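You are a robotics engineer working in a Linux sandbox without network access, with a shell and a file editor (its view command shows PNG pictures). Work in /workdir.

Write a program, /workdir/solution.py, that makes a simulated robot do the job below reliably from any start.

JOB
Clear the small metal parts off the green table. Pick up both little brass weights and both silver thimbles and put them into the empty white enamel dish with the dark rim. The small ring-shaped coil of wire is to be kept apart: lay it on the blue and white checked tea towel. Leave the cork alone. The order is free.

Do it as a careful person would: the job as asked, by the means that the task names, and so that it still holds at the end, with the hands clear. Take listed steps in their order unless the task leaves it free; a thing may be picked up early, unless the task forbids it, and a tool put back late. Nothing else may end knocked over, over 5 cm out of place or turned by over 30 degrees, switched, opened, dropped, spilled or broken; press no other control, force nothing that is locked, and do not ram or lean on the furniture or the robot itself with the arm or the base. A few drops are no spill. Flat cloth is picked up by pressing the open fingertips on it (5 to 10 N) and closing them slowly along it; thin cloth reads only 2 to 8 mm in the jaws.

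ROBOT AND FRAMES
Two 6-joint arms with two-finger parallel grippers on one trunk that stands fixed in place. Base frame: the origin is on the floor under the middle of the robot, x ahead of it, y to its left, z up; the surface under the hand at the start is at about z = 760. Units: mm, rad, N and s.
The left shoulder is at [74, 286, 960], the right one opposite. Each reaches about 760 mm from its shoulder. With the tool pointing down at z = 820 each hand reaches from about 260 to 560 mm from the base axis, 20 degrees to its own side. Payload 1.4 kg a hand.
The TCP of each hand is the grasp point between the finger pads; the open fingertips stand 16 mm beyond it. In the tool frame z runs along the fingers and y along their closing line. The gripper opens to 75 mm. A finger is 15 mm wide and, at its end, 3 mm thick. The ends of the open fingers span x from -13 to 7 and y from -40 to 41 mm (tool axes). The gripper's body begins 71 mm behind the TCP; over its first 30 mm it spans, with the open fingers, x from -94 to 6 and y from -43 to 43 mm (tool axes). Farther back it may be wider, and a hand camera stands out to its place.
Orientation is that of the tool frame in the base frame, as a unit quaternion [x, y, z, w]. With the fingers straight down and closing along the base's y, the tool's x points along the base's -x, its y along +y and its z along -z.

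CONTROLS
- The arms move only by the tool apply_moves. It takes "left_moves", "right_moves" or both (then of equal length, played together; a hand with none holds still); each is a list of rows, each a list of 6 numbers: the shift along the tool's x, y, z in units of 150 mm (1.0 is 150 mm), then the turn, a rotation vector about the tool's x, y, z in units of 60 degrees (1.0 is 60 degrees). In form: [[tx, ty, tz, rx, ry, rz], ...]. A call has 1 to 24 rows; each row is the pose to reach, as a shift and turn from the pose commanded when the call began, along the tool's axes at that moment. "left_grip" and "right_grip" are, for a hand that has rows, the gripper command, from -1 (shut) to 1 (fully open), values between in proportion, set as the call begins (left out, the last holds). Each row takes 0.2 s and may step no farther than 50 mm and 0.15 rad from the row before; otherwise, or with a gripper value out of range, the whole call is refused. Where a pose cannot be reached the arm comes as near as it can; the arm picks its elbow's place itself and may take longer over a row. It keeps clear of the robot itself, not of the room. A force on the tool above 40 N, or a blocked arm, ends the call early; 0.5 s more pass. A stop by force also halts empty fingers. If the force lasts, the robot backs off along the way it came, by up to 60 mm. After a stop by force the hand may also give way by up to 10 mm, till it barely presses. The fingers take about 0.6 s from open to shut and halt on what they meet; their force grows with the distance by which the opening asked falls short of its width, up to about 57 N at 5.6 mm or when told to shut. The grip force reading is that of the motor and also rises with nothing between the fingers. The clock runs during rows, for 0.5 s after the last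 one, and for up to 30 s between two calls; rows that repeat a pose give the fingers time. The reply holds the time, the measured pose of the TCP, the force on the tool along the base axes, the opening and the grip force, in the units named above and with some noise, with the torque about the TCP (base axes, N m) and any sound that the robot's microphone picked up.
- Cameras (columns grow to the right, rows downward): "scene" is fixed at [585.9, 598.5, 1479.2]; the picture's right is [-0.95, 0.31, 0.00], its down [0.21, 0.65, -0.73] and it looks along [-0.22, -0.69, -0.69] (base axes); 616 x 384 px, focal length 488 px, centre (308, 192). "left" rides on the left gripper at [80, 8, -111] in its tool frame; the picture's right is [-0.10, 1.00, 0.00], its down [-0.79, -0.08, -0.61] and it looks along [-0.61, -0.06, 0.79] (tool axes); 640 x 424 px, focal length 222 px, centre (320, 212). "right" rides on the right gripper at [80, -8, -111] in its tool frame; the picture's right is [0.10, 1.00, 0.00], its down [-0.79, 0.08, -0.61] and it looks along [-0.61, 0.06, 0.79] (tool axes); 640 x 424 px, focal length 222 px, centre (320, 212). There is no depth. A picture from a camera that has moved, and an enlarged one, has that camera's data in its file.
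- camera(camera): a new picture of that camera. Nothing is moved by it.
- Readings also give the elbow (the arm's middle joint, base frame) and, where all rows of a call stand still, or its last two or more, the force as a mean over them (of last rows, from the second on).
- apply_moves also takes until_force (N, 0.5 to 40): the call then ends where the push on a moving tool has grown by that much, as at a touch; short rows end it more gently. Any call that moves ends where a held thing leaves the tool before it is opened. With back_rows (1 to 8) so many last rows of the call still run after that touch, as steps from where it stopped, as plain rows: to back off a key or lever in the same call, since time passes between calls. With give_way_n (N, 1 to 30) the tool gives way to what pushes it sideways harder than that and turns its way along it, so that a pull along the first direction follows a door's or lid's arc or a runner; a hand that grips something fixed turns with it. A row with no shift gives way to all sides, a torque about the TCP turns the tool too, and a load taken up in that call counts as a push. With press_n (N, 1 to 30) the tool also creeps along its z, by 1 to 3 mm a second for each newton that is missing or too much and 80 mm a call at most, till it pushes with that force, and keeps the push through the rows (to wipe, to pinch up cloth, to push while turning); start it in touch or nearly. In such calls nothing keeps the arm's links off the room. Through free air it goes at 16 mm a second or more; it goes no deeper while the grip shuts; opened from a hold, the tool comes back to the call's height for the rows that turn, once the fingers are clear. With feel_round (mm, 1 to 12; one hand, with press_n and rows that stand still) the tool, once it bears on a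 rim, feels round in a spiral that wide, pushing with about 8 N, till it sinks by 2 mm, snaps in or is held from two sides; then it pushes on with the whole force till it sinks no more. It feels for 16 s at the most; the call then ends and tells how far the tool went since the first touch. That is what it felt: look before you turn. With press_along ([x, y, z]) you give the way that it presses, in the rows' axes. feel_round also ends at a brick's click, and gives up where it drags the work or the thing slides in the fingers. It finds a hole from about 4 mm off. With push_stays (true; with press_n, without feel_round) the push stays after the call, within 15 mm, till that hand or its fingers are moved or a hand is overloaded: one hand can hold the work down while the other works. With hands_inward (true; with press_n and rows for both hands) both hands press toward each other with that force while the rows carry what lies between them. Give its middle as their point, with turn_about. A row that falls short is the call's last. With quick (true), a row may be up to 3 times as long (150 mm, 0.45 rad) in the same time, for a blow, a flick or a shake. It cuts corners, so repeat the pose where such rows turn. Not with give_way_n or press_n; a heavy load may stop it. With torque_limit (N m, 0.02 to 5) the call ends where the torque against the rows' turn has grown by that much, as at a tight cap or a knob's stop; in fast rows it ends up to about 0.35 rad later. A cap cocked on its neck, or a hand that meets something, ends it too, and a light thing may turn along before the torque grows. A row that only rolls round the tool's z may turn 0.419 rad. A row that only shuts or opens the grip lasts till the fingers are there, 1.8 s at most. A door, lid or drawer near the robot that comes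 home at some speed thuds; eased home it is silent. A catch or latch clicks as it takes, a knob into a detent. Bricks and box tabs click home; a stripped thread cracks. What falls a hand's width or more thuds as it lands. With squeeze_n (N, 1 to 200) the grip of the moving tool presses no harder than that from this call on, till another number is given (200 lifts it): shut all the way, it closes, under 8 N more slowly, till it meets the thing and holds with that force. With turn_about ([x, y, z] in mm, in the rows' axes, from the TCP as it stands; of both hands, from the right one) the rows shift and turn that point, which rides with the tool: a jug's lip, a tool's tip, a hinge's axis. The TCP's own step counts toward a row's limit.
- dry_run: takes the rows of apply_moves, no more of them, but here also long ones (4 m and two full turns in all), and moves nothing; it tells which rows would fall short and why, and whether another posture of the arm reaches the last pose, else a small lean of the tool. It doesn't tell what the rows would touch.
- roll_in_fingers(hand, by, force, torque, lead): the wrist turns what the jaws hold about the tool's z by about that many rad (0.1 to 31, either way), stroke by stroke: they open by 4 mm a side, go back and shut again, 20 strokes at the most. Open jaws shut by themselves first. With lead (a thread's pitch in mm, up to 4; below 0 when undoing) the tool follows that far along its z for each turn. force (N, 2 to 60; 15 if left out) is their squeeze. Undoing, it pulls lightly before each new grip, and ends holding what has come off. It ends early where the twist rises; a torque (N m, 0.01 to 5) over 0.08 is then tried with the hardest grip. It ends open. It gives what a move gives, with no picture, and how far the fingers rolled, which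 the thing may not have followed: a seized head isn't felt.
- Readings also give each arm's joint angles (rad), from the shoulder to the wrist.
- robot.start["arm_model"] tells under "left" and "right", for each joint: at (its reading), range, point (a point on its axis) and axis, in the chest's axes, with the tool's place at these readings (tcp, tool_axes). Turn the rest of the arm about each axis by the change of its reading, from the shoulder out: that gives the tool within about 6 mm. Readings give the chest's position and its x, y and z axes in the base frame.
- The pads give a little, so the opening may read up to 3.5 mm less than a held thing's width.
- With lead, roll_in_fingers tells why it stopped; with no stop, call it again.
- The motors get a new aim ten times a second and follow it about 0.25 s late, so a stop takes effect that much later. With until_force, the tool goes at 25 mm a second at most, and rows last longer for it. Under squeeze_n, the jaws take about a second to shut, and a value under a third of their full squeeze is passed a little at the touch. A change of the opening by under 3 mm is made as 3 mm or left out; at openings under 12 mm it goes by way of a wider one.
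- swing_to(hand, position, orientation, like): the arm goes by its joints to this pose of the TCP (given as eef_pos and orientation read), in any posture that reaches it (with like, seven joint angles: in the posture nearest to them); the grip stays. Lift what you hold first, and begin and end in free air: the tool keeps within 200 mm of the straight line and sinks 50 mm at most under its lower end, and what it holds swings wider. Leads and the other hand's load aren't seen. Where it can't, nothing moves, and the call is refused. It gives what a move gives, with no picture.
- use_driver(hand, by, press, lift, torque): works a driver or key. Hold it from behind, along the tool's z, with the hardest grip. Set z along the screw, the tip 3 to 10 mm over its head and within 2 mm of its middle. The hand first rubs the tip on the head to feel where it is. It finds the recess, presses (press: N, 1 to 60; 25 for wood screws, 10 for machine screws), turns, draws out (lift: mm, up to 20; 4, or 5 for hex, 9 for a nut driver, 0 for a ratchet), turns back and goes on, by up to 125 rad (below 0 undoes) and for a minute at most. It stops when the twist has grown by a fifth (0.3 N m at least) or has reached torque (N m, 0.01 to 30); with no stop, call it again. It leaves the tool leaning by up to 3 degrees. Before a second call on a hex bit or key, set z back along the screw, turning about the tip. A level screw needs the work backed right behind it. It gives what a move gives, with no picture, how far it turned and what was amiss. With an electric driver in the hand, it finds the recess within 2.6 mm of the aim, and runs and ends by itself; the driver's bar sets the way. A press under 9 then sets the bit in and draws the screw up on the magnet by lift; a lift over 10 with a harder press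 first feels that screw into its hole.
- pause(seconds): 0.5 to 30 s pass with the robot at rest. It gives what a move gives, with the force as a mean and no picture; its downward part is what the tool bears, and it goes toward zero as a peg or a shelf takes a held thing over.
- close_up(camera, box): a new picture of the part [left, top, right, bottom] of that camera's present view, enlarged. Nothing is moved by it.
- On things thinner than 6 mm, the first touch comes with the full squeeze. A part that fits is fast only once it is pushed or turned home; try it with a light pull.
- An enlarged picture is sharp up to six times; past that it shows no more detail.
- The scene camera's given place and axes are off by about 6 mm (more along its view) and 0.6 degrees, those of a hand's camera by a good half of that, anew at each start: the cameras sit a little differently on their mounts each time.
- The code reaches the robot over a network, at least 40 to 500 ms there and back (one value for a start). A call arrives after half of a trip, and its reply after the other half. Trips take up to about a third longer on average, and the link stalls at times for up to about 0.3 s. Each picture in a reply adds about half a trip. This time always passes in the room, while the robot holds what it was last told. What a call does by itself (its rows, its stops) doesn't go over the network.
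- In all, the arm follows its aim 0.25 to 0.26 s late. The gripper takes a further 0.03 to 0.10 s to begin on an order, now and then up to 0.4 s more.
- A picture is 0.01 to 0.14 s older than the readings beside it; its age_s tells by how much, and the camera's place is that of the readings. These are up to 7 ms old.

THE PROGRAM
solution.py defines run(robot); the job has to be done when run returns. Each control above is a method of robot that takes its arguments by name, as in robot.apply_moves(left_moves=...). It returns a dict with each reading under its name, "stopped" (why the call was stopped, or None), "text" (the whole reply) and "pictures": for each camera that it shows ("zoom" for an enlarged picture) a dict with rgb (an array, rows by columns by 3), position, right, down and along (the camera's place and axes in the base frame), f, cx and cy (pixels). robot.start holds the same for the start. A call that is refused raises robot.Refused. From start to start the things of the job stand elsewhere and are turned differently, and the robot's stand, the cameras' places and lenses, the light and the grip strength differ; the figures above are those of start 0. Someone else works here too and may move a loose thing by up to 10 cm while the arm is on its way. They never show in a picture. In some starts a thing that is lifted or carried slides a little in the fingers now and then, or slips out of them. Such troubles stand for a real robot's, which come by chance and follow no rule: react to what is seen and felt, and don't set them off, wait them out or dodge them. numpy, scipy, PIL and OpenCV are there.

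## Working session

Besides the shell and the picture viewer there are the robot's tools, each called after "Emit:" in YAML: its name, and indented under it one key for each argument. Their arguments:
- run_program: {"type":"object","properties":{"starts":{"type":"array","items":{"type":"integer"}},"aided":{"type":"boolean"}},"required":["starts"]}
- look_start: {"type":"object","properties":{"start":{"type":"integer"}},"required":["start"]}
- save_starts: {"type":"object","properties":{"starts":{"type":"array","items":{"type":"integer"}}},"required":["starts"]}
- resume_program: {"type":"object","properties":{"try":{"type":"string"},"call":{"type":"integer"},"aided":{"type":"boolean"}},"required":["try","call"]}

Start 0 reads:
clock: 0.0
left_eef_pos: [271.3, 37.0, 993.5]
left_orientation: [0.002, 1.0, -0.001, 0.004]
left_ft_force: [-0.6, 0.3, -0.5]
left_moment: [0.01, -0.01, 0.04]
left_opening: 75.0
left_finger_force: 0.0
left_joint angles: [0.803, 0.367, 0.0, 1.335, 1.435, 1.576, 0.801]
left_elbow: [139.0, 218.0, 1207.1]
right_eef_pos: [318.6, -232.2, 992.6]
right_orientation: [0.0, 1.0, 0.002, 0.001]
right_ft_force: [-0.3, -0.4, 0.4]
right_moment: [0.05, 0.01, 0.0]
right_opening: 75.0
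right_finger_force: 0.1
right_joint angles: [0.216, 0.143, 0.0, 1.621, 1.375, 1.566, 0.218]
right_elbow: [116.0, -288.0, 1220.9]
chest position: [-0.0, 0.1, 960.1]
chest axes: [[1.0, -0.0002, 0.0], [0.0002, 1.0, 0.0], [0.0, 0.0, 1.0]]
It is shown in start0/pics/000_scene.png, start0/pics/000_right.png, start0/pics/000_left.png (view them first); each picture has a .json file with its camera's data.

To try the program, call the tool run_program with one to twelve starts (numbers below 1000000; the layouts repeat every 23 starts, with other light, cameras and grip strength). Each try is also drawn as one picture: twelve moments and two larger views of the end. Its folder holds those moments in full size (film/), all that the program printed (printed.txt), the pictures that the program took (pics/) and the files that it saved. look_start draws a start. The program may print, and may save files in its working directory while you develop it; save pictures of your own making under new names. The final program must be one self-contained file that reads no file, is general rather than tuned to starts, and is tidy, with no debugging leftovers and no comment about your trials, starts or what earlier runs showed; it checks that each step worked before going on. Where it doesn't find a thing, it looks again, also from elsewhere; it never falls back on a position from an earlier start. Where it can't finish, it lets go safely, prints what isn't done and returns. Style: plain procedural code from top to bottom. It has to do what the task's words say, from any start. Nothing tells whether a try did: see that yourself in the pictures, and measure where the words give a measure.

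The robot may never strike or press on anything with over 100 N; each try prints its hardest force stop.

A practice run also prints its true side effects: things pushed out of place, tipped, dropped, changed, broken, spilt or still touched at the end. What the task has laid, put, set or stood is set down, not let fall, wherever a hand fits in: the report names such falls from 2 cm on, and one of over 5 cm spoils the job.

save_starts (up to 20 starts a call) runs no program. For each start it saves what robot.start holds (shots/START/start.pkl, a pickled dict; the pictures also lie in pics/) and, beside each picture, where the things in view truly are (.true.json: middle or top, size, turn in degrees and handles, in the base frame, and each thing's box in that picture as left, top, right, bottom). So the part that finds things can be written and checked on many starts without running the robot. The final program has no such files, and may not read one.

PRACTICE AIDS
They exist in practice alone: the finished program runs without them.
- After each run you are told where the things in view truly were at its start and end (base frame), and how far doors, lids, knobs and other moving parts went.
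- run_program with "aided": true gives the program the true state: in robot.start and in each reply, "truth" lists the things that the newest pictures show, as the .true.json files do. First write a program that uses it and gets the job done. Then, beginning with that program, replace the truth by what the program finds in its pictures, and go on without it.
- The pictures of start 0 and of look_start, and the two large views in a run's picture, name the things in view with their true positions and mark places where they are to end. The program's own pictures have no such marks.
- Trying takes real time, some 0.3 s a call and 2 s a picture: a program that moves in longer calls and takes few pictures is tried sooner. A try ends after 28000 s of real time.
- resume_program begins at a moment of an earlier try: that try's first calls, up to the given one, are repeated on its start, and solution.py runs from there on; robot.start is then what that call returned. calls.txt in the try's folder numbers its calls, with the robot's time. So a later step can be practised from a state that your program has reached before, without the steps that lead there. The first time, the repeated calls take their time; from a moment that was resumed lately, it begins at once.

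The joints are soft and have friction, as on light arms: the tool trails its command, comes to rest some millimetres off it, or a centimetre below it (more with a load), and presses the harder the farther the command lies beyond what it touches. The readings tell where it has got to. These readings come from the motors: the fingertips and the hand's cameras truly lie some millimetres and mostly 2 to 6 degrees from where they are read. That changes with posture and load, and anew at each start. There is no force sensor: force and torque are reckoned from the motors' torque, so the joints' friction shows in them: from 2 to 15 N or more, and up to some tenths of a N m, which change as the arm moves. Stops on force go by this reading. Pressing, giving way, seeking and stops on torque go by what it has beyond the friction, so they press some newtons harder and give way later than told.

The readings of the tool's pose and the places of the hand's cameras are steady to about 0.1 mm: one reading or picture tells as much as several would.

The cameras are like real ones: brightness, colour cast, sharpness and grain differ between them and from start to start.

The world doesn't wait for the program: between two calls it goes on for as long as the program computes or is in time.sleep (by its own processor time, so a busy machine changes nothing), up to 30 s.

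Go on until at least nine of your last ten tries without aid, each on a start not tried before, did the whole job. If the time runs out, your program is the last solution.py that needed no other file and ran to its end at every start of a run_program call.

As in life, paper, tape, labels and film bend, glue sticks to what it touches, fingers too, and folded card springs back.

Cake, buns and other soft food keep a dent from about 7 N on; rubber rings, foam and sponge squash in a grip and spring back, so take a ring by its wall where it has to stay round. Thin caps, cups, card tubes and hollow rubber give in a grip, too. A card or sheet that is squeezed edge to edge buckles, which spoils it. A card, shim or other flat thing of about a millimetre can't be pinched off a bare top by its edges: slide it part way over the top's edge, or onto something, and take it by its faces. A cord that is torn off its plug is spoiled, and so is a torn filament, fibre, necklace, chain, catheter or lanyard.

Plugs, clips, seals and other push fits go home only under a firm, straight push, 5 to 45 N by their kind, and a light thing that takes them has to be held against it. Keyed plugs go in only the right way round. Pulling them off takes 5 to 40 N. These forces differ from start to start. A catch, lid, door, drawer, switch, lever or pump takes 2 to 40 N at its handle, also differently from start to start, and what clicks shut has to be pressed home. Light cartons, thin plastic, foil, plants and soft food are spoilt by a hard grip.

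```bash
cd /workdir; ls -laR . | head -50; cat start0/pics/*.json; nproc; free -g; python3 -c "import cv2, scipy, numpy, sys; print(cv2.__version__, scipy.__version__, numpy.__version__, sys.version)"; pip list 2>/dev/null
```

```text
.:
total 16
drwxr-xr-x  4 agent agent 4096 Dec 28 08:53 .
drwxr-xr-x 22 root  root  4096 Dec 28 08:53 ..
drwxr-xr-x  2 agent agent 4096 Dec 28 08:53 pics
drwxr-xr-x  3 agent agent 4096 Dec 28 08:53 start0

./pics:
total 8
drwxr-xr-x 2 agent agent 4096 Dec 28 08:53 .
drwxr-xr-x 4 agent agent 4096 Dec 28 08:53 ..

./start0:
total 12
drwxr-xr-x 3 agent agent 4096 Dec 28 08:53 .
drwxr-xr-x 4 agent agent 4096 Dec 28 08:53 ..
drwxr-xr-x 2 agent agent 4096 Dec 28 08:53 pics

./start0/pics:
total 1220
drwxr-xr-x 2 agent agent   4096 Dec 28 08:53 .
drwxr-xr-x 3 agent agent   4096 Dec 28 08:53 ..
-rw-r--r-- 1 agent agent    195 Jan  1  1970 000_left.json
-rw-r--r-- 1 agent agent 397698 Jan  1  1970 000_left.png
-rw-r--r-- 1 agent agent    196 Jan  1  1970 000_right.json
-rw-r--r-- 1 agent agent 430494 Jan  1  1970 000_right.png
-rw-r--r-- 1 agent agent    195 Jan  1  1970 000_scene.json
-rw-r--r-- 1 agent agent 389879 Jan  1  1970 000_scene.png
{"position": [189.7, 44.8, 1103.4], "right": [0.0994, 0.995, -0.0001], "down": [0.7813, -0.078, 0.6192], "along": [0.6161, -0.0616, -0.7853], "f": 221.8, "cx": 320.0, "cy": 212.0, "age_s": 0.028}{"position": [238.4, -241.8, 1103.3], "right": [-0.0982, 0.9952, 0.0062], "down": [0.7859, 0.0738, 0.614], "along": [0.6105, 0.0652, -0.7893], "f": 221.8, "cx": 320.0, "cy": 212.0, "age_s": 0.016}{"position": [585.9, 598.5, 1479.2], "right": [-0.9517, 0.3071, 0.0], "down": [0.2112, 0.6545, -0.7259], "along": [-0.223, -0.6909, -0.6878], "f": 487.5, "cx": 308.0, "cy": 192.0, "age_s": 0.061}2
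               total        used        free      shared  buff/cache   available
Mem:               3           0           3           0           0           3
Swap:              0           0           0
4.12.0 1.16.1 2.3.5 3.13.15 (main, Aug  5 2026, 12:25:43) [GCC 15.3.0]
```

View /workdir/start0/pics/000_scene.png

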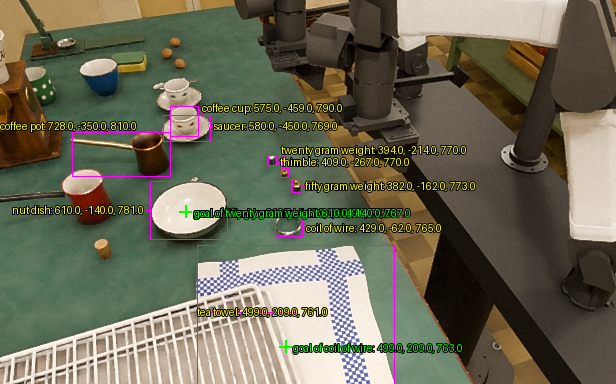

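View /workdir/start0/pics/000_right.png

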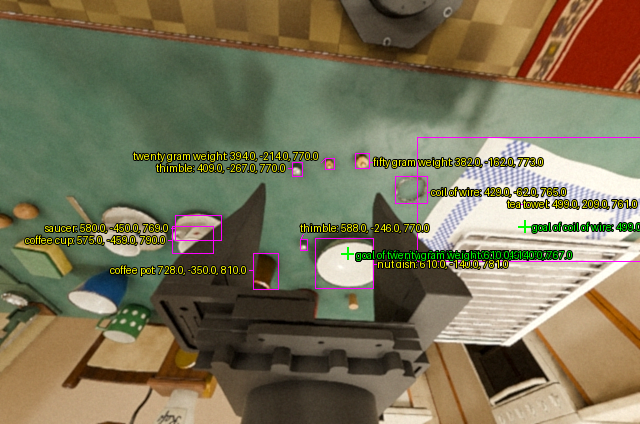

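View /workdir/start0/pics/000_left.png

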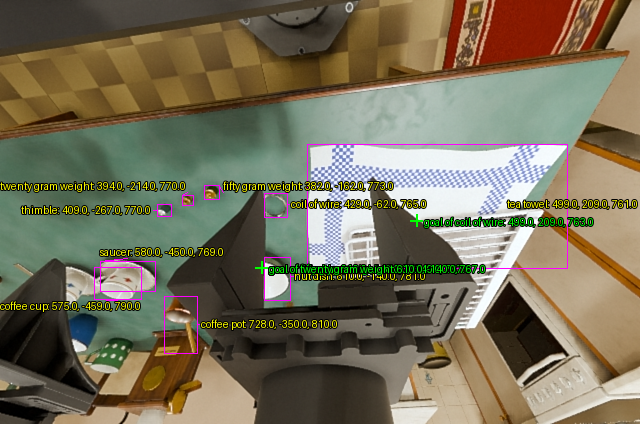

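Emit:
save_starts:
  starts: [0,1,2,3,4,5,6,7,8,9,10,11,12,13,14,15,16,17,18,19]

```text
shots/0: start.pkl, pics/000_scene.true.json, pics/000_right.true.json, pics/000_left.true.json
shots/1: start.pkl, pics/000_scene.true.json, pics/000_right.true.json, pics/000_left.true.json
shots/2: start.pkl, pics/000_scene.true.json, pics/000_right.true.json, pics/000_left.true.json
shots/3: start.pkl, pics/000_scene.true.json, pics/000_right.true.json, pics/000_left.true.json
shots/4: start.pkl, pics/000_scene.true.json, pics/000_right.true.json, pics/000_left.true.json
shots/5: start.pkl, pics/000_scene.true.json, pics/000_right.true.json, pics/000_left.true.json
shots/6: start.pkl, pics/000_scene.true.json, pics/000_right.true.json, pics/000_left.true.json
shots/7: start.pkl, pics/000_scene.true.json, pics/000_right.true.json, pics/000_left.true.json
shots/8: start.pkl, pics/000_scene.true.json, pics/000_right.true.json, pics/000_left.true.json
shots/9: start.pkl, pics/000_scene.true.json, pics/000_right.true.json, pics/000_left.true.json
shots/10: start.pkl, pics/000_scene.true.json, pics/000_right.true.json, pics/000_left.true.json
shots/11: start.pkl, pics/000_scene.true.json, pics/000_right.true.json, pics/000_left.true.json
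shots/12: start.pkl, pics/000_scene.true.json, pics/000_right.true.json, pics/000_left.true.json
shots/13: start.pkl, pics/000_scene.true.json, pics/000_right.true.json, pics/000_left.true.json
shots/14: start.pkl, pics/000_scene.true.json, pics/000_right.true.json, pics/000_left.true.json
shots/15: start.pkl, pics/000_scene.true.json, pics/000_right.true.json, pics/000_left.true.json
shots/16: start.pkl, pics/000_scene.true.json, pics/000_right.true.json, pics/000_left.true.json
shots/17: start.pkl, pics/000_scene.true.json, pics/000_right.true.json, pics/000_left.true.json
shots/18: start.pkl, pics/000_scene.true.json, pics/000_right.true.json, pics/000_left.true.json
shots/19: start.pkl, pics/000_scene.true.json, pics/000_right.true.json, pics/000_left.true.json
```

Emit:
save_starts:
  starts: [20,21,22,23,24,25,26,27,28,29,30,31,32,33,34,35,36,37,38,39]

```text
shots/20: start.pkl, pics/000_scene.true.json, pics/000_right.true.json, pics/000_left.true.json
shots/21: start.pkl, pics/000_scene.true.json, pics/000_right.true.json, pics/000_left.true.json
shots/22: start.pkl, pics/000_scene.true.json, pics/000_right.true.json, pics/000_left.true.json
shots/23: start.pkl, pics/000_scene.true.json, pics/000_right.true.json, pics/000_left.true.json
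shots/24: start.pkl, pics/000_scene.true.json, pics/000_right.true.json, pics/000_left.true.json
shots/25: start.pkl, pics/000_scene.true.json, pics/000_right.true.json, pics/000_left.true.json
shots/26: start.pkl, pics/000_scene.true.json, pics/000_right.true.json, pics/000_left.true.json
shots/27: start.pkl, pics/000_scene.true.json, pics/000_right.true.json, pics/000_left.true.json
shots/28: start.pkl, pics/000_scene.true.json, pics/000_right.true.json, pics/000_left.true.json
shots/29: start.pkl, pics/000_scene.true.json, pics/000_right.true.json, pics/000_left.true.json
shots/30: start.pkl, pics/000_scene.true.json, pics/000_right.true.json, pics/000_left.true.json
shots/31: start.pkl, pics/000_scene.true.json, pics/000_right.true.json, pics/000_left.true.json
shots/32: start.pkl, pics/000_scene.true.json, pics/000_right.true.json, pics/000_left.true.json
shots/33: start.pkl, pics/000_scene.true.json, pics/000_right.true.json, pics/000_left.true.json
shots/34: start.pkl, pics/000_scene.true.json, pics/000_right.true.json, pics/000_left.true.json
shots/35: start.pkl, pics/000_scene.true.json, pics/000_right.true.json, pics/000_left.true.json
shots/36: start.pkl, pics/000_scene.true.json, pics/000_right.true.json, pics/000_left.true.json
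shots/37: start.pkl, pics/000_scene.true.json, pics/000_right.true.json, pics/000_left.true.json
shots/38: start.pkl, pics/000_scene.true.json, pics/000_right.true.json, pics/000_left.true.json
shots/39: start.pkl, pics/000_scene.true.json, pics/000_right.true.json, pics/000_left.true.json
```

```bash
cd /workdir; ls -R shots/0; cat shots/0/pics/000_scene.true.json; echo; cat shots/0/pics/000_right.true.json; echo; python3 -c "
import pickle
s=pickle.load(open('shots/0/start.pkl','rb'))
for k,v in s.items():
    if k=='pictures':
        for c,p in v.items(): print(c,{a:(b if a!='rgb' else b.shape) for a,b in p.items()})
    else: print(k,repr(v))
"
```

```text
shots/0:
pics
start.pkl

shots/0/pics:
000_left.json
000_left.png
000_left.true.json
000_right.json
000_right.png
000_right.true.json
000_scene.json
000_scene.png
000_scene.true.json
{"time_s": 0.0, "things": [{"name": "coil of wire", "centre": [429.0, -62.0, 765.0], "size": [54.0, 54.0, 10.0], "yaw": 122.0, "tilt": 1, "foot_top_z": [759.0, 770.0], "box": [275, 215, 302, 236]}, {"name": "tea towel", "centre": [499.0, 209.0, 761.0], "corners": [[668.0, 399.0, 761.0], [375.0, 445.0, 761.0], [326.0, 25.0, 761.0], [617.0, -18.0, 767.0]], "top_z": 768.0, "own_corners": [[375.0, 445.0, 761.0], [326.0, 25.0, 761.0], [617.0, -18.0, 767.0], [668.0, 399.0, 761.0]], "lies_open": 1.0, "box": [197, 245, 394, 384]}, {"name": "thimble", "centre": [409.0, -267.0, 770.0], "size": [18.0, 18.0, 21.0], "yaw": -179.0, "tilt": 0, "foot_top_z": [760.0, 781.0], "box": [268, 155, 276, 165]}, {"name": "nut dish", "centre": [610.0, -140.0, 781.0], "size": [150.0, 150.0, 41.0], "yaw": 93.0, "tilt": 0, "foot_top_z": [760.0, 801.0], "box": [150, 181, 227, 239]}, {"name": "thimble", "centre": [588.0, -246.0, 770.0], "size": [18.0, 18.0, 21.0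], "yaw": -88.0, "tilt": 0, "foot_top_z": [760.0, 781.0]}, {"name": "fifty gram weight", "centre": [382.0, -162.0, 773.0], "size": [20.0, 20.0, 27.0], "yaw": -3.0, "tilt": 0, "foot_top_z": [760.0, 787.0], "box": [292, 179, 301, 192]}, {"name": "twenty gram weight", "centre": [394.0, -214.0, 770.0], "size": [14.0, 14.0, 20.0], "yaw": -139.0, "tilt": 0, "foot_top_z": [760.0, 780.0], "box": [281, 168, 288, 177]}, {"name": "coffee cup", "centre": [575.0, -459.0, 790.0], "size": [84.0, 61.0, 52.0], "yaw": -120.0, "tilt": 0, "foot_top_z": [764.0, 816.0], "box": [170, 106, 198, 136]}, {"name": "saucer", "centre": [580.0, -450.0, 769.0], "size": [116.0, 110.0, 19.0], "yaw": -103.0, "tilt": 0, "foot_top_z": [760.0, 779.0], "box": [163, 115, 210, 141]}, {"name": "coffee pot", "centre": [728.0, -350.0, 810.0], "size": [190.0, 72.0, 100.0], "yaw": -10.0, "tilt": 0, "foot_top_z": [760.0, 860.0], "box": [72, 132, 170, 176]}]}
{"time_s": 0.0, "things": [{"name": "coil of wire", "centre": [429.0, -62.0, 765.0], "size": [54.0, 54.0, 10.0], "yaw": 122.0, "tilt": 1, "foot_top_z": [759.0, 770.0], "box": [395, 176, 427, 203]}, {"name": "tea towel", "centre": [499.0, 209.0, 761.0], "corners": [[668.0, 399.0, 761.0], [375.0, 445.0, 761.0], [326.0, 25.0, 761.0], [617.0, -18.0, 767.0]], "top_z": 768.0, "own_corners": [[375.0, 445.0, 761.0], [326.0, 25.0, 761.0], [617.0, -18.0, 767.0], [668.0, 399.0, 761.0]], "lies_open": 1.0, "box": [417, 137, 640, 261]}, {"name": "thimble", "centre": [409.0, -267.0, 770.0], "size": [18.0, 18.0, 21.0], "yaw": -179.0, "tilt": 0, "foot_top_z": [760.0, 781.0], "box": [292, 162, 302, 176]}, {"name": "nut dish", "centre": [610.0, -140.0, 781.0], "size": [150.0, 150.0, 41.0], "yaw": 93.0, "tilt": 0, "foot_top_z": [760.0, 801.0], "box": [315, 238, 373, 288]}, {"name":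 "thimble", "centre": [588.0, -246.0, 770.0], "size": [18.0, 18.0, 21.0], "yaw": -88.0, "tilt": 0, "foot_top_z": [760.0, 781.0], "box": [300, 239, 307, 250]}, {"name": "fifty gram weight", "centre": [382.0, -162.0, 773.0], "size": [20.0, 20.0, 27.0], "yaw": -3.0, "tilt": 0, "foot_top_z": [760.0, 787.0], "box": [355, 153, 369, 168]}, {"name": "twenty gram weight", "centre": [394.0, -214.0, 770.0], "size": [14.0, 14.0, 20.0], "yaw": -139.0, "tilt": 0, "foot_top_z": [760.0, 780.0], "box": [325, 158, 334, 169]}, {"name": "coffee cup", "centre": [575.0, -459.0, 790.0], "size": [84.0, 61.0, 52.0], "yaw": -120.0, "tilt": 0, "foot_top_z": [764.0, 816.0], "box": [172, 226, 213, 253]}, {"name": "saucer", "centre": [580.0, -450.0, 769.0], "size": [116.0, 110.0, 19.0], "yaw": -103.0, "tilt": 0, "foot_top_z": [760.0, 779.0], "box": [175, 215, 221, 240]}, {"name": "coffee pot", "centre": [728.0, -350.0, 810.0], "size": [190.0, 72.0, 100.0], "yaw": -10.0, "tilt": 0, "foot_top_z": [760.0, 860.0], "box": [253, 253, 278, 289]}]}
stopped None
text 'clock: 0.0\nleft_eef_pos: [271.3, 37.0, 993.5]\nleft_orientation: [0.002, 1.0, -0.001, 0.004]\nleft_ft_force: [-0.6, 0.3, -0.5]\nleft_moment: [0.01, -0.01, 0.04]\nleft_opening: 75.0\nleft_finger_force: 0.0\nleft_joint angles: [0.803, 0.367, 0.0, 1.335, 1.435, 1.576, 0.801]\nleft_elbow: [139.0, 218.0, 1207.1]\nright_eef_pos: [318.6, -232.2, 992.6]\nright_orientation: [0.0, 1.0, 0.002, 0.001]\nright_ft_force: [-0.3, -0.4, 0.4]\nright_moment: [0.05, 0.01, 0.0]\nright_opening: 75.0\nright_finger_force: 0.1\nright_joint angles: [0.216, 0.143, 0.0, 1.621, 1.375, 1.566, 0.218]\nright_elbow: [116.0, -288.0, 1220.9]\nchest position: [-0.0, 0.1, 960.1]\nchest axes: [[1.0, -0.0002, 0.0], [0.0002, 1.0, 0.0], [0.0, 0.0, 1.0]]'
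clock 0.0
left_eef_pos [271.3, 37.0, 993.5]
left_orientation [0.002, 1.0, -0.001, 0.004]
left_ft_force [-0.6, 0.3, -0.5]
left_moment [0.01, -0.01, 0.04]
left_opening 75.0
left_finger_force 0.0
left_joint angles [0.803, 0.367, 0.0, 1.335, 1.435, 1.576, 0.801]
left_elbow [139.0, 218.0, 1207.1]
right_eef_pos [318.6, -232.2, 992.6]
right_orientation [0.0, 1.0, 0.002, 0.001]
right_ft_force [-0.3, -0.4, 0.4]
right_moment [0.05, 0.01, 0.0]
right_opening 75.0
right_finger_force 0.1
right_joint angles [0.216, 0.143, 0.0, 1.621, 1.375, 1.566, 0.218]
right_elbow [116.0, -288.0, 1220.9]
chest position [-0.0, 0.1, 960.1]
chest axes [[1.0, -0.0002, 0.0], [0.0002, 1.0, 0.0], [0.0, 0.0, 1.0]]
scene {'position': array([ 585.9,  598.5, 1479.2]), 'right': array([-0.9517,  0.3071,  0.    ]), 'down': array([ 0.2112,  0.6545, -0.7259]), 'along': array([-0.223 , -0.6909, -0.6878]), 'f': 487.5, 'cx': 308.0, 'cy': 192.0, 'age_s': 0.061, 'rgb': (384, 616, 3)}
right {'position': array([ 238.4, -241.8, 1103.3]), 'right': array([-0.0982,  0.9952,  0.0062]), 'down': array([0.7859, 0.0738, 0.614 ]), 'along': array([ 0.6105,  0.0652, -0.7893]), 'f': 221.8, 'cx': 320.0, 'cy': 212.0, 'age_s': 0.016, 'rgb': (424, 640, 3)}
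left {'position': array([ 189.7,   44.8, 1103.4]), 'right': array([ 9.94e-02,  9.95e-01, -1.00e-04]), 'down': array([ 0.7813, -0.078 ,  0.6192]), 'along': array([ 0.6161, -0.0616, -0.7853]), 'f': 221.8, 'cx': 320.0, 'cy': 212.0, 'age_s': 0.028, 'rgb': (424, 640, 3)}
arm_model {'left': {'at': [0.8032, 0.36582, 0.0, 1.33518, 1.43396, 1.57603, 0.80023], 'range': [[-2.58309, 3.01942], [-1.53589, 2.05949], [0.0, 0.0], [0.03491, 3.05433], [-1.53589, 1.53589], [0.03491, 3.10669], [-2.05949, 2.05949]], 'point': [[60.0, 300.0, -40.9], [73.9, 285.6, 0.0], [73.9, 285.6, 0.0], [139.4, 217.6, 246.5], [313.5, 37.2, 274.2], [341.3, 8.5, 200.5], [314.2, 36.9, 164.9]], 'axis': [[0.0, 0.0, -1.0], [0.7196, 0.6944, 0.0], [0.0, 0.0, 0.0], [0.7196, 0.6944, 0.0], [0.7196, 0.6944, 0.0], [0.6944, -0.7196, 0.0067], [-0.0084, 0.0013, 1.0]], 'slides': [False, False, False, False, False, False, False], 'tcp': [271.3, 36.8, 33.6], 'tool_axes': [[-1.0, 0.0029, -0.0084], [0.0029, 1.0, -0.0012], [0.0084, -0.0013, -1.0]]}, 'right': {'at': [0.21712, 0.14312, 0.0, 1.62159, 1.3748, 1.56504, 0.21747], 'range': [[-2.58309, 3.01942], [-1.53589, 2.05949], [0.0, 0.0], [0.03491, 3.05433], [-1.53589, 1.53589], [0.03491, 3.10669], [-2.05949, 2.05949]], 'point': [[60.0, -300.0, -40.9], [79.5, -295.7, 0.0], [79.5, -295.7, 0.0], [116.3, -287.6, 261.3], [362.3, -233.3, 273.0], [401.1, -224.7, 199.1], [362.5, -233.0, 163.7]], 'axis': [[0.0, 0.0, 1.0], [-0.2155, 0.9765, 0.0], [0.0, 0.0, 0.0], [-0.2155, 0.9765, 0.0], [-0.2155, 0.9765, 0.0], [-0.9765, -0.2155, -0.0022], [0.0009, 0.006, -1.0]], 'slides': [False, False, False, False, False, False, False], 'tcp': [318.6, -232.2, 32.7], 'tool_axes': [[-1.0, 0.0002, -0.0009], [0.0002, 1.0, 0.006], [0.0009, 0.006, -1.0]]}}
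```

```bash
cd /workdir; cat > tab.py <<'E'
import json,pickle,glob,numpy as np
for i in range(40):
    s=pickle.load(open(f'shots/{i}/start.pkl','rb'))
    th={}
    for c in ['scene','left','right']:
        for t in json.load(open(f'shots/{i}/pics/000_{c}.true.json'))['things']:
            th[(t['name'],tuple(t['centre']))]=t
    print(i,'L',s['left_eef_pos'],'R',s['right_eef_pos'],'chest',s['chest position'],'cam',s['pictures']['scene']['position'], s['pictures']['scene']['f'], s['pictures']['left']['f'],s['pictures']['right']['f'])
    print('    ','; '.join(f"{k[0]} {[int(x) for x in k[1]]}" for k in sorted(th)))
E
python3 tab.py
```

```text
0 L [271.3, 37.0, 993.5] R [318.6, -232.2, 992.6] chest [-0.0, 0.1, 960.1] cam [ 585.9  598.5 1479.2] 487.5 221.8 221.8
     coffee cup [575, -459, 790]; coffee pot [728, -350, 810]; coil of wire [429, -62, 765]; fifty gram weight [382, -162, 773]; nut dish [610, -140, 781]; saucer [580, -450, 769]; tea towel [499, 209, 761]; thimble [409, -267, 770]; thimble [588, -246, 770]; twenty gram weight [394, -214, 770]
1 L [274.1, 32.7, 990.8] R [312.0, -239.6, 991.8] chest [-0.0, 0.0, 960.0] cam [ 852.5 -550.4 1384.7] 422.2 221.8 221.8
     coffee cup [525, -459, 790]; coffee pot [678, -350, 810]; coil of wire [362, -89, 765]; fifty gram weight [299, -72, 773]; nut dish [580, -171, 781]; saucer [530, -450, 769]; tea towel [449, 209, 761]; thimble [270, -276, 770]; thimble [388, -261, 770]; twenty gram weight [349, -212, 770]
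2 L [273.1, 18.3, 994.0] R [291.2, -265.3, 992.3] chest [-0.0, 0.1, 960.1] cam [ 928.5 -537.8 1402.2] 415.5 221.8 221.8
     coffee cup [575, -459, 790]; coffee pot [728, -350, 810]; coil of wire [420, -85, 765]; fifty gram weight [327, -83, 773]; nut dish [615, -170, 781]; saucer [580, -450, 769]; tea towel [499, 209, 761]; thimble [289, -127, 770]; thimble [465, -282, 770]; twenty gram weight [431, -206, 770]
3 L [272.6, 16.7, 993.9] R [254.8, -299.2, 992.1] chest [-0.2, 0.1, 960.0] cam [ 982.7 -220.3 1577.8] 438.5 221.8 221.8
     coffee cup [575, -508, 790]; coil of wire [369, -116, 765]; fifty gram weight [261, -217, 773]; nut dish [634, -194, 781]; saucer [580, -500, 769]; tea towel [499, 159, 761]; thimble [420, -268, 770]; thimble [494, -275, 770]; twenty gram weight [391, -357, 770]
4 L [270.8, 36.7, 993.0] R [337.6, -282.2, 992.9] chest [-0.1, 0.1, 960.2] cam [ 919.5 -448.3 1451. ] 412.7 221.8 221.8
     coffee cup [575, -599, 790]; coffee cup [575, -459, 790]; coffee pot [728, -350, 810]; coil of wire [478, -55, 765]; fifty gram weight [360, -101, 773]; nut dish [616, -133, 781]; saucer [580, -450, 769]; tea towel [499, 209, 761]; thimble [365, -186, 770]; thimble [424, -261, 770]; twenty gram weight [486, -196, 770]
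5 L [272.3, 4.6, 994.3] R [323.8, -313.9, 992.7] chest [-0.2, 0.1, 960.0] cam [ 660.6  599.9 1404.4] 509.8 221.8 221.8
     coffee cup [525, -649, 790]; coffee cup [525, -509, 790]; coffee pot [678, -400, 810]; coil of wire [389, -136, 765]; fifty gram weight [229, -35, 773]; nut dish [581, -184, 781]; saucer [530, -640, 769]; saucer [530, -500, 769]; tea towel [449, 159, 761]; thimble [290, -330, 770]; thimble [378, -251, 770]; twenty gram weight [359, -311, 770]
6 L [267.2, 61.9, 993.0] R [306.6, -247.7, 992.6] chest [0.0, 0.1, 959.9] cam [ 778.4  587.3 1382.3] 494.9 221.8 221.8
     coffee cup [575, -459, 790]; coffee pot [728, -350, 810]; coil of wire [425, -70, 765]; fifty gram weight [277, -3, 773]; nut dish [652, -112, 781]; saucer [580, -450, 769]; tea towel [499, 209, 761]; thimble [345, -287, 770]; thimble [580, -253, 770]; twenty gram weight [400, -270, 770]
7 L [286.6, 423.8, 989.6] R [332.3, -212.0, 992.9] chest [-0.1, 0.2, 959.9] cam [ 960.   270.1 1639.5] 527.5 221.8 221.8
     coffee cup [575, -409, 790]; coffee pot [728, -300, 810]; coil of wire [468, -5, 765]; fifty gram weight [310, -155, 773]; nut dish [650, -124, 781]; saucer [580, -400, 769]; tea towel [499, 259, 761]; thimble [417, -161, 770]; thimble [483, -246, 770]; twenty gram weight [284, -121, 770]
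8 L [271.8, -4.4, 994.8] R [317.0, -318.0, 993.1] chest [-0.0, 0.2, 960.0] cam [ 971.5   -8.3 1616.7] 510.3 221.8 221.8
     coffee cup [575, -509, 790]; coffee pot [728, -400, 810]; coil of wire [454, -140, 765]; fifty gram weight [294, -214, 773]; nut dish [609, -235, 781]; saucer [580, -500, 769]; tea towel [499, 159, 761]; thimble [400, -199, 770]; thimble [420, -316, 770]; twenty gram weight [313, -147, 770]
9 L [272.2, 4.2, 994.6] R [319.8, -230.1, 992.3] chest [0.2, -0.1, 959.9] cam [ 798.3  318.6 1615.1] 491.8 221.8 221.8
     coffee cup [575, -459, 790]; coffee pot [728, -350, 810]; coil of wire [460, -138, 765]; fifty gram weight [349, -208, 773]; nut dish [604, -113, 781]; saucer [580, -450, 769]; tea towel [499, 209, 761]; thimble [291, -221, 770]; thimble [613, -223, 770]; twenty gram weight [296, -254, 770]
10 L [270.8, 37.4, 993.6] R [281.3, -309.6, 1024.7] chest [-0.1, -0.1, 960.1] cam [1070.6  -14.5 1479.3] 496.8 221.8 221.8
     coffee cup [575, -509, 790]; coil of wire [418, -124, 765]; fifty gram weight [439, -198, 773]; nut dish [603, -202, 781]; saucer [580, -500, 769]; tea towel [499, 159, 761]; thimble [344, -310, 770]; thimble [366, -226, 770]; twenty gram weight [354, -270, 770]
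11 L [269.9, 48.1, 993.4] R [295.3, -260.5, 992.0] chest [0.1, 0.1, 960.1] cam [ 813.6  339.  1618.4] 527.5 221.8 221.8
     coffee cup [525, -459, 790]; coffee pot [678, -350, 810]; coil of wire [375, -132, 765]; fifty gram weight [310, -186, 773]; nut dish [602, -205, 781]; saucer [530, -450, 769]; tea towel [449, 209, 761]; thimble [240, -108, 770]; thimble [420, -288, 770]; twenty gram weight [339, -35, 770]
12 L [269.7, 49.3, 993.2] R [297.9, -166.0, 1031.4] chest [0.0, 0.1, 960.0] cam [ 795.  -167.9 1587.7] 413.9 221.8 221.8
     coffee cup [525, -409, 790]; coffee pot [678, -300, 810]; coil of wire [376, -52, 765]; fifty gram weight [235, -137, 773]; nut dish [570, -50, 781]; saucer [530, -400, 769]; tea towel [449, 259, 761]; thimble [277, -38, 770]; thimble [385, -249, 770]; twenty gram weight [307, -142, 770]
13 L [270.2, -24.4, 993.5] R [316.2, -292.2, 992.5] chest [0.1, 0.0, 960.0] cam [ 944.2  207.8 1556.4] 527.5 221.8 221.8
     coffee cup [525, -509, 790]; coffee pot [678, -400, 810]; coil of wire [411, -212, 765]; fifty gram weight [334, -173, 773]; nut dish [590, -182, 781]; saucer [530, -500, 769]; tea towel [449, 159, 761]; thimble [273, -161, 770]; thimble [309, -292, 770]; twenty gram weight [363, -314, 770]
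14 L [271.8, 0.8, 994.0] R [299.0, -257.0, 992.6] chest [-0.2, -0.1, 960.0] cam [ 952.1 -372.1 1464. ] 422.2 221.8 221.8
     coffee cup [575, -509, 790]; coil of wire [457, -152, 765]; fifty gram weight [355, -143, 773]; nut dish [603, -164, 781]; saucer [580, -500, 769]; tea towel [499, 159, 761]; thimble [328, -261, 770]; thimble [402, -346, 770]; twenty gram weight [466, -225, 770]
15 L [268.9, 52.1, 1014.5] R [340.5, -308.4, 992.8] chest [-0.0, -0.1, 960.1] cam [ 918.8 -256.2 1579.3] 414.3 221.8 221.8
     coffee cup [575, -599, 790]; coffee cup [575, -459, 790]; coffee pot [728, -350, 810]; coil of wire [470, -60, 765]; fifty gram weight [334, -98, 773]; nut dish [607, -183, 781]; saucer [580, -590, 769]; saucer [580, -450, 769]; tea towel [499, 209, 761]; thimble [369, -270, 770]; thimble [387, -39, 770]; twenty gram weight [324, -285, 770]
16 L [268.2, 55.8, 993.5] R [333.1, -212.4, 992.9] chest [0.0, 0.0, 959.9] cam [ 250.6  715.4 1483.5] 524.7 221.8 221.8
     coffee cup [525, -459, 790]; coffee pot [678, -350, 810]; coil of wire [373, -83, 765]; fifty gram weight [252, -193, 773]; nut dish [580, -163, 781]; saucer [530, -450, 769]; tea towel [449, 209, 761]; thimble [262, -139, 770]; thimble [447, -138, 770]; twenty gram weight [248, -99, 770]
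17 L [270.8, 26.1, 994.0] R [306.5, -246.7, 992.4] chest [-0.0, -0.0, 960.1] cam [ 922.8 -185.  1604.8] 424.3 221.8 221.8
     coffee cup [575, -459, 790]; coffee pot [728, -350, 810]; coil of wire [486, -149, 765]; fifty gram weight [323, -149, 773]; nut dish [602, -203, 781]; saucer [580, -450, 769]; tea towel [499, 209, 761]; thimble [325, -229, 770]; thimble [593, -88, 770]; twenty gram weight [389, -182, 770]
18 L [271.0, 42.5, 993.3] R [331.2, -214.7, 993.0] chest [-0.1, -0.1, 959.9] cam [ 988.8  224.2 1491. ] 527.5 221.8 221.8
     coffee cup [575, -459, 790]; coffee pot [728, -350, 810]; coil of wire [438, -69, 765]; fifty gram weight [297, 5, 773]; nut dish [595, -134, 781]; saucer [580, -450, 769]; tea towel [499, 209, 761]; thimble [329, -57, 770]; thimble [417, -215, 770]; twenty gram weight [376, -222, 770]
19 L [268.9, 53.0, 993.5] R [323.9, -225.0, 992.7] chest [0.2, 0.1, 960.0] cam [ 806.2  500.3 1567.5] 524.0 221.8 221.8
     coffee cup [575, -459, 790]; coffee pot [728, -350, 810]; coil of wire [433, -93, 765]; fifty gram weight [295, -94, 773]; nut dish [628, -180, 781]; saucer [580, -450, 769]; tea towel [499, 209, 761]; thimble [357, -170, 770]; thimble [483, -209, 770]; twenty gram weight [268, -170, 770]
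20 L [262.1, 73.2, 992.5] R [284.7, -172.1, 1019.8] chest [-0.1, 0.0, 960.1] cam [ 493.8  741.8 1419.2] 526.6 221.8 221.8
     coil of wire [419, -59, 765]; fifty gram weight [433, -112, 773]; nut dish [690, -127, 781]; tea towel [549, 209, 761]; thimble [350, -155, 770]; thimble [546, -192, 770]; twenty gram weight [370, -56, 770]
21 L [272.0, -3.7, 994.6] R [311.0, -243.0, 992.8] chest [0.0, -0.0, 960.0] cam [ 935.9  263.5 1546.9] 527.5 221.8 221.8
     coffee cup [575, -509, 790]; coffee pot [728, -400, 810]; coil of wire [421, -136, 765]; fifty gram weight [288, -93, 773]; nut dish [636, -206, 781]; saucer [580, -500, 769]; tea towel [499, 159, 761]; thimble [280, -151, 770]; thimble [394, -314, 770]; twenty gram weight [366, -237, 770]
22 L [266.8, 60.7, 992.8] R [281.6, -178.6, 1016.6] chest [-0.0, 0.0, 959.9] cam [ 993.8 -265.2 1501.3] 414.2 221.8 221.8
     coil of wire [501, -86, 765]; fifty gram weight [347, -70, 773]; nut dish [642, -112, 781]; tea towel [499, 209, 761]; thimble [359, -183, 770]; thimble [439, -253, 770]; twenty gram weight [405, -141, 770]
23 L [295.6, 404.8, 990.9] R [328.6, -218.4, 992.7] chest [-0.0, 0.1, 959.8] cam [ 820.7  652.6 1429. ] 527.5 221.8 221.8
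     coffee cup [575, -459, 790]; coffee pot [728, -350, 810]; coil of wire [429, -62, 765]; fifty gram weight [382, -162, 773]; nut dish [610, -140, 781]; saucer [580, -450, 769]; tea towel [499, 209, 761]; thimble [409, -267, 770]; thimble [588, -246, 770]; twenty gram weight [394, -214, 770]
24 L [267.2, 52.7, 993.7] R [313.9, -237.7, 1032.2] chest [0.1, -0.1, 960.0] cam [ 916.7   84.  1596.3] 497.8 221.8 221.8
     coffee cup [525, -459, 790]; coffee pot [678, -350, 810]; coil of wire [362, -89, 765]; fifty gram weight [299, -72, 773]; nut dish [580, -171, 781]; saucer [530, -450, 769]; tea towel [449, 209, 761]; thimble [270, -276, 770]; thimble [388, -261, 770]; twenty gram weight [349, -212, 770]
25 L [269.4, 49.4, 993.6] R [311.1, -242.1, 992.6] chest [-0.1, -0.0, 959.9] cam [1011.3 -215.3 1543. ] 431.9 221.8 221.8
     coffee cup [575, -459, 790]; coffee pot [728, -350, 810]; coil of wire [420, -85, 765]; fifty gram weight [327, -83, 773]; nut dish [615, -170, 781]; saucer [580, -450, 769]; tea towel [499, 209, 761]; thimble [289, -127, 770]; thimble [465, -282, 770]; twenty gram weight [431, -206, 770]
26 L [272.2, -4.5, 994.2] R [302.3, -253.6, 992.9] chest [-0.0, 0.1, 960.2] cam [1113.5   60.9 1448.5] 520.8 221.8 221.8
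     coffee cup [575, -509, 790]; coil of wire [369, -116, 765]; fifty gram weight [261, -217, 773]; nut dish [634, -194, 781]; saucer [580, -500, 769]; tea towel [499, 159, 761]; thimble [420, -268, 770]; thimble [494, -275, 770]; twenty gram weight [391, -357, 770]
27 L [262.3, 70.8, 1015.1] R [327.8, -219.5, 992.9] chest [-0.0, 0.0, 960.2] cam [1022.3   54.2 1524. ] 470.6 221.8 221.8
     coffee cup [575, -459, 790]; coffee pot [728, -350, 810]; coil of wire [478, -55, 765]; fifty gram weight [360, -101, 773]; nut dish [616, -133, 781]; saucer [580, -450, 769]; tea towel [499, 209, 761]; thimble [365, -186, 770]; thimble [424, -261, 770]; twenty gram weight [486, -196, 770]
28 L [271.8, -6.8, 995.3] R [288.9, -317.9, 992.4] chest [0.1, -0.1, 959.9] cam [ 977.5 -381.9 1443.1] 423.7 221.8 221.8
     coffee cup [525, -509, 790]; coffee pot [678, -400, 810]; coil of wire [389, -136, 765]; fifty gram weight [229, -35, 773]; nut dish [581, -184, 781]; saucer [530, -500, 769]; tea towel [449, 159, 761]; thimble [290, -330, 770]; thimble [378, -251, 770]; twenty gram weight [359, -311, 770]
29 L [268.8, 53.2, 993.0] R [326.4, -220.7, 992.9] chest [-0.0, 0.0, 959.8] cam [ 809.  -542.4 1450.5] 409.0 221.8 221.8
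     coffee cup [575, -459, 790]; coffee pot [728, -350, 810]; coil of wire [425, -70, 765]; fifty gram weight [277, -3, 773]; nut dish [652, -112, 781]; saucer [580, -450, 769]; tea towel [499, 209, 761]; thimble [345, -287, 770]; thimble [580, -253, 770]; twenty gram weight [400, -270, 770]
30 L [285.9, 423.2, 989.6] R [292.9, -157.7, 1024.0] chest [-0.0, -0.0, 960.1] cam [ 821.5  451.  1666.9] 513.3 221.8 221.8
     coffee cup [575, -409, 790]; coil of wire [468, -5, 765]; fifty gram weight [310, -155, 773]; nut dish [650, -124, 781]; tea towel [499, 259, 761]; thimble [417, -161, 770]; thimble [483, -246, 770]; twenty gram weight [284, -121, 770]
31 L [272.4, 26.5, 993.9] R [309.2, -326.5, 1033.0] chest [-0.0, 0.0, 960.1] cam [ 916.5  352.5 1542.9] 527.5 221.8 221.8
     coffee cup [575, -509, 790]; coil of wire [454, -140, 765]; fifty gram weight [294, -214, 773]; nut dish [609, -235, 781]; saucer [580, -500, 769]; tea towel [499, 159, 761]; thimble [400, -199, 770]; thimble [420, -316, 770]; twenty gram weight [313, -147, 770]
32 L [271.7, 8.1, 994.8] R [289.4, -267.3, 1014.2] chest [-0.0, 0.0, 959.9] cam [ 793.1 -573.9 1402. ] 434.1 221.8 221.8
     coffee cup [575, -459, 790]; coil of wire [460, -138, 765]; fifty gram weight [349, -208, 773]; nut dish [604, -113, 781]; saucer [580, -450, 769]; tea towel [499, 209, 761]; thimble [291, -221, 770]; thimble [613, -223, 770]; twenty gram weight [296, -254, 770]
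33 L [271.6, 2.1, 994.3] R [295.3, -260.7, 992.6] chest [-0.2, 0.1, 960.0] cam [ 608.9  684.8 1353.9] 515.9 221.8 221.8
     coffee cup [575, -509, 790]; coil of wire [418, -124, 765]; fifty gram weight [439, -198, 773]; nut dish [603, -202, 781]; saucer [580, -500, 769]; tea towel [499, 159, 761]; thimble [344, -310, 770]; thimble [366, -226, 770]; twenty gram weight [354, -270, 770]
34 L [270.6, 24.5, 994.6] R [335.3, -307.5, 992.4] chest [0.0, 0.1, 960.0] cam [ 819.8  382.4 1584.5] 527.5 221.8 221.8
     coffee cup [525, -599, 790]; coffee cup [525, -459, 790]; coffee pot [678, -350, 810]; coil of wire [375, -132, 765]; fifty gram weight [310, -186, 773]; nut dish [602, -205, 781]; saucer [530, -590, 769]; saucer [530, -450, 769]; tea towel [449, 209, 761]; thimble [240, -108, 770]; thimble [420, -288, 770]; twenty gram weight [339, -35, 770]
35 L [268.3, 43.3, 993.9] R [292.2, -159.6, 992.2] chest [-0.1, 0.1, 959.9] cam [ 736.6  291.3 1594.4] 474.3 221.8 221.8
     coffee cup [525, -409, 790]; coffee pot [678, -300, 810]; coil of wire [376, -52, 765]; fifty gram weight [235, -137, 773]; nut dish [570, -50, 781]; saucer [530, -400, 769]; tea towel [449, 259, 761]; thimble [277, -38, 770]; thimble [385, -249, 770]; twenty gram weight [307, -142, 770]
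36 L [271.2, 13.6, 994.4] R [310.2, -367.4, 992.4] chest [-0.1, 0.1, 960.0] cam [ 724.9  368.4 1598.9] 508.5 221.8 221.8
     coffee cup [525, -649, 790]; coffee cup [525, -509, 790]; coffee pot [678, -400, 810]; coil of wire [411, -212, 765]; fifty gram weight [334, -173, 773]; nut dish [590, -182, 781]; saucer [530, -640, 769]; saucer [530, -500, 769]; tea towel [449, 159, 761]; thimble [273, -161, 770]; thimble [309, -292, 770]; twenty gram weight [363, -314, 770]
37 L [273.2, 15.4, 993.6] R [279.4, -278.5, 992.5] chest [-0.0, -0.1, 960.0] cam [ 962.  -284.2 1498.9] 433.2 221.8 221.8
     coffee cup [575, -508, 790]; coil of wire [457, -152, 765]; fifty gram weight [355, -143, 773]; nut dish [603, -164, 781]; saucer [580, -500, 769]; tea towel [499, 159, 761]; thimble [328, -261, 770]; thimble [402, -346, 770]; twenty gram weight [466, -225, 770]
38 L [268.0, 57.5, 993.4] R [325.3, -297.3, 992.8] chest [-0.1, -0.0, 960.0] cam [ 913.7 -433.1 1486.7] 405.1 221.8 221.8
     coffee cup [575, -599, 790]; coffee cup [575, -459, 790]; coffee pot [728, -350, 810]; coil of wire [470, -60, 765]; fifty gram weight [334, -98, 773]; nut dish [607, -183, 781]; saucer [580, -590, 769]; saucer [580, -450, 769]; tea towel [499, 209, 761]; thimble [369, -270, 770]; thimble [387, -39, 770]; twenty gram weight [324, -285, 770]
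39 L [264.1, 68.2, 993.4] R [295.0, -263.1, 992.9] chest [0.1, 0.0, 960.1] cam [ 125.7  842.7 1171.2] 527.5 221.8 221.8
     coffee cup [525, -599, 790]; coffee cup [525, -459, 790]; coffee pot [678, -350, 810]; coil of wire [373, -83, 765]; fifty gram weight [252, -193, 773]; nut dish [580, -163, 781]; saucer [530, -450, 769]; tea towel [449, 209, 761]; thimble [262, -139, 770]; thimble [447, -138, 770]; twenty gram weight [248, -99, 770]
```

```bash
cd /workdir; mkdir -p my; cat > mont.py <<'E'
import sys,cv2,numpy as np
def mont(files,out,cols=3,scale=1.0,labels=None):
    ims=[cv2.imread(f) if isinstance(f,str) else f for f in files]
    ims=[cv2.resize(i,None,fx=scale,fy=scale,interpolation=cv2.INTER_AREA if scale<1 else cv2.INTER_CUBIC) for i in ims]
    h=max(i.shape[0] for i in ims); w=max(i.shape[1] for i in ims)
    rows=(len(ims)+cols-1)//cols
    M=np.zeros((rows*h,cols*w,3),np.uint8)
    for k,i in enumerate(ims):
        r,c=divmod(k,cols)
        M[r*h:r*h+i.shape[0],c*w:c*w+i.shape[1]]=i
        lab=labels[k] if labels else (files[k][-28:] if isinstance(files[k],str) else str(k))
        cv2.putText(M,str(lab),(c*w+3,r*h+14),0,0.45,(0,255,255),1)
    cv2.imwrite(out,M)
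if __name__=='__main__':
    mont(sys.argv[4:],sys.argv[1],int(sys.argv[2]),float(sys.argv[3]))
E
python3 mont.py my/s1.png 3 1 $(for i in $(seq 1 12); do echo shots/$i/pics/000_scene.png; done)
python3 mont.py my/s2.png 3 1 $(for i in $(seq 13 24); do echo shots/$i/pics/000_scene.png; done)
```

```text
(no output)
```

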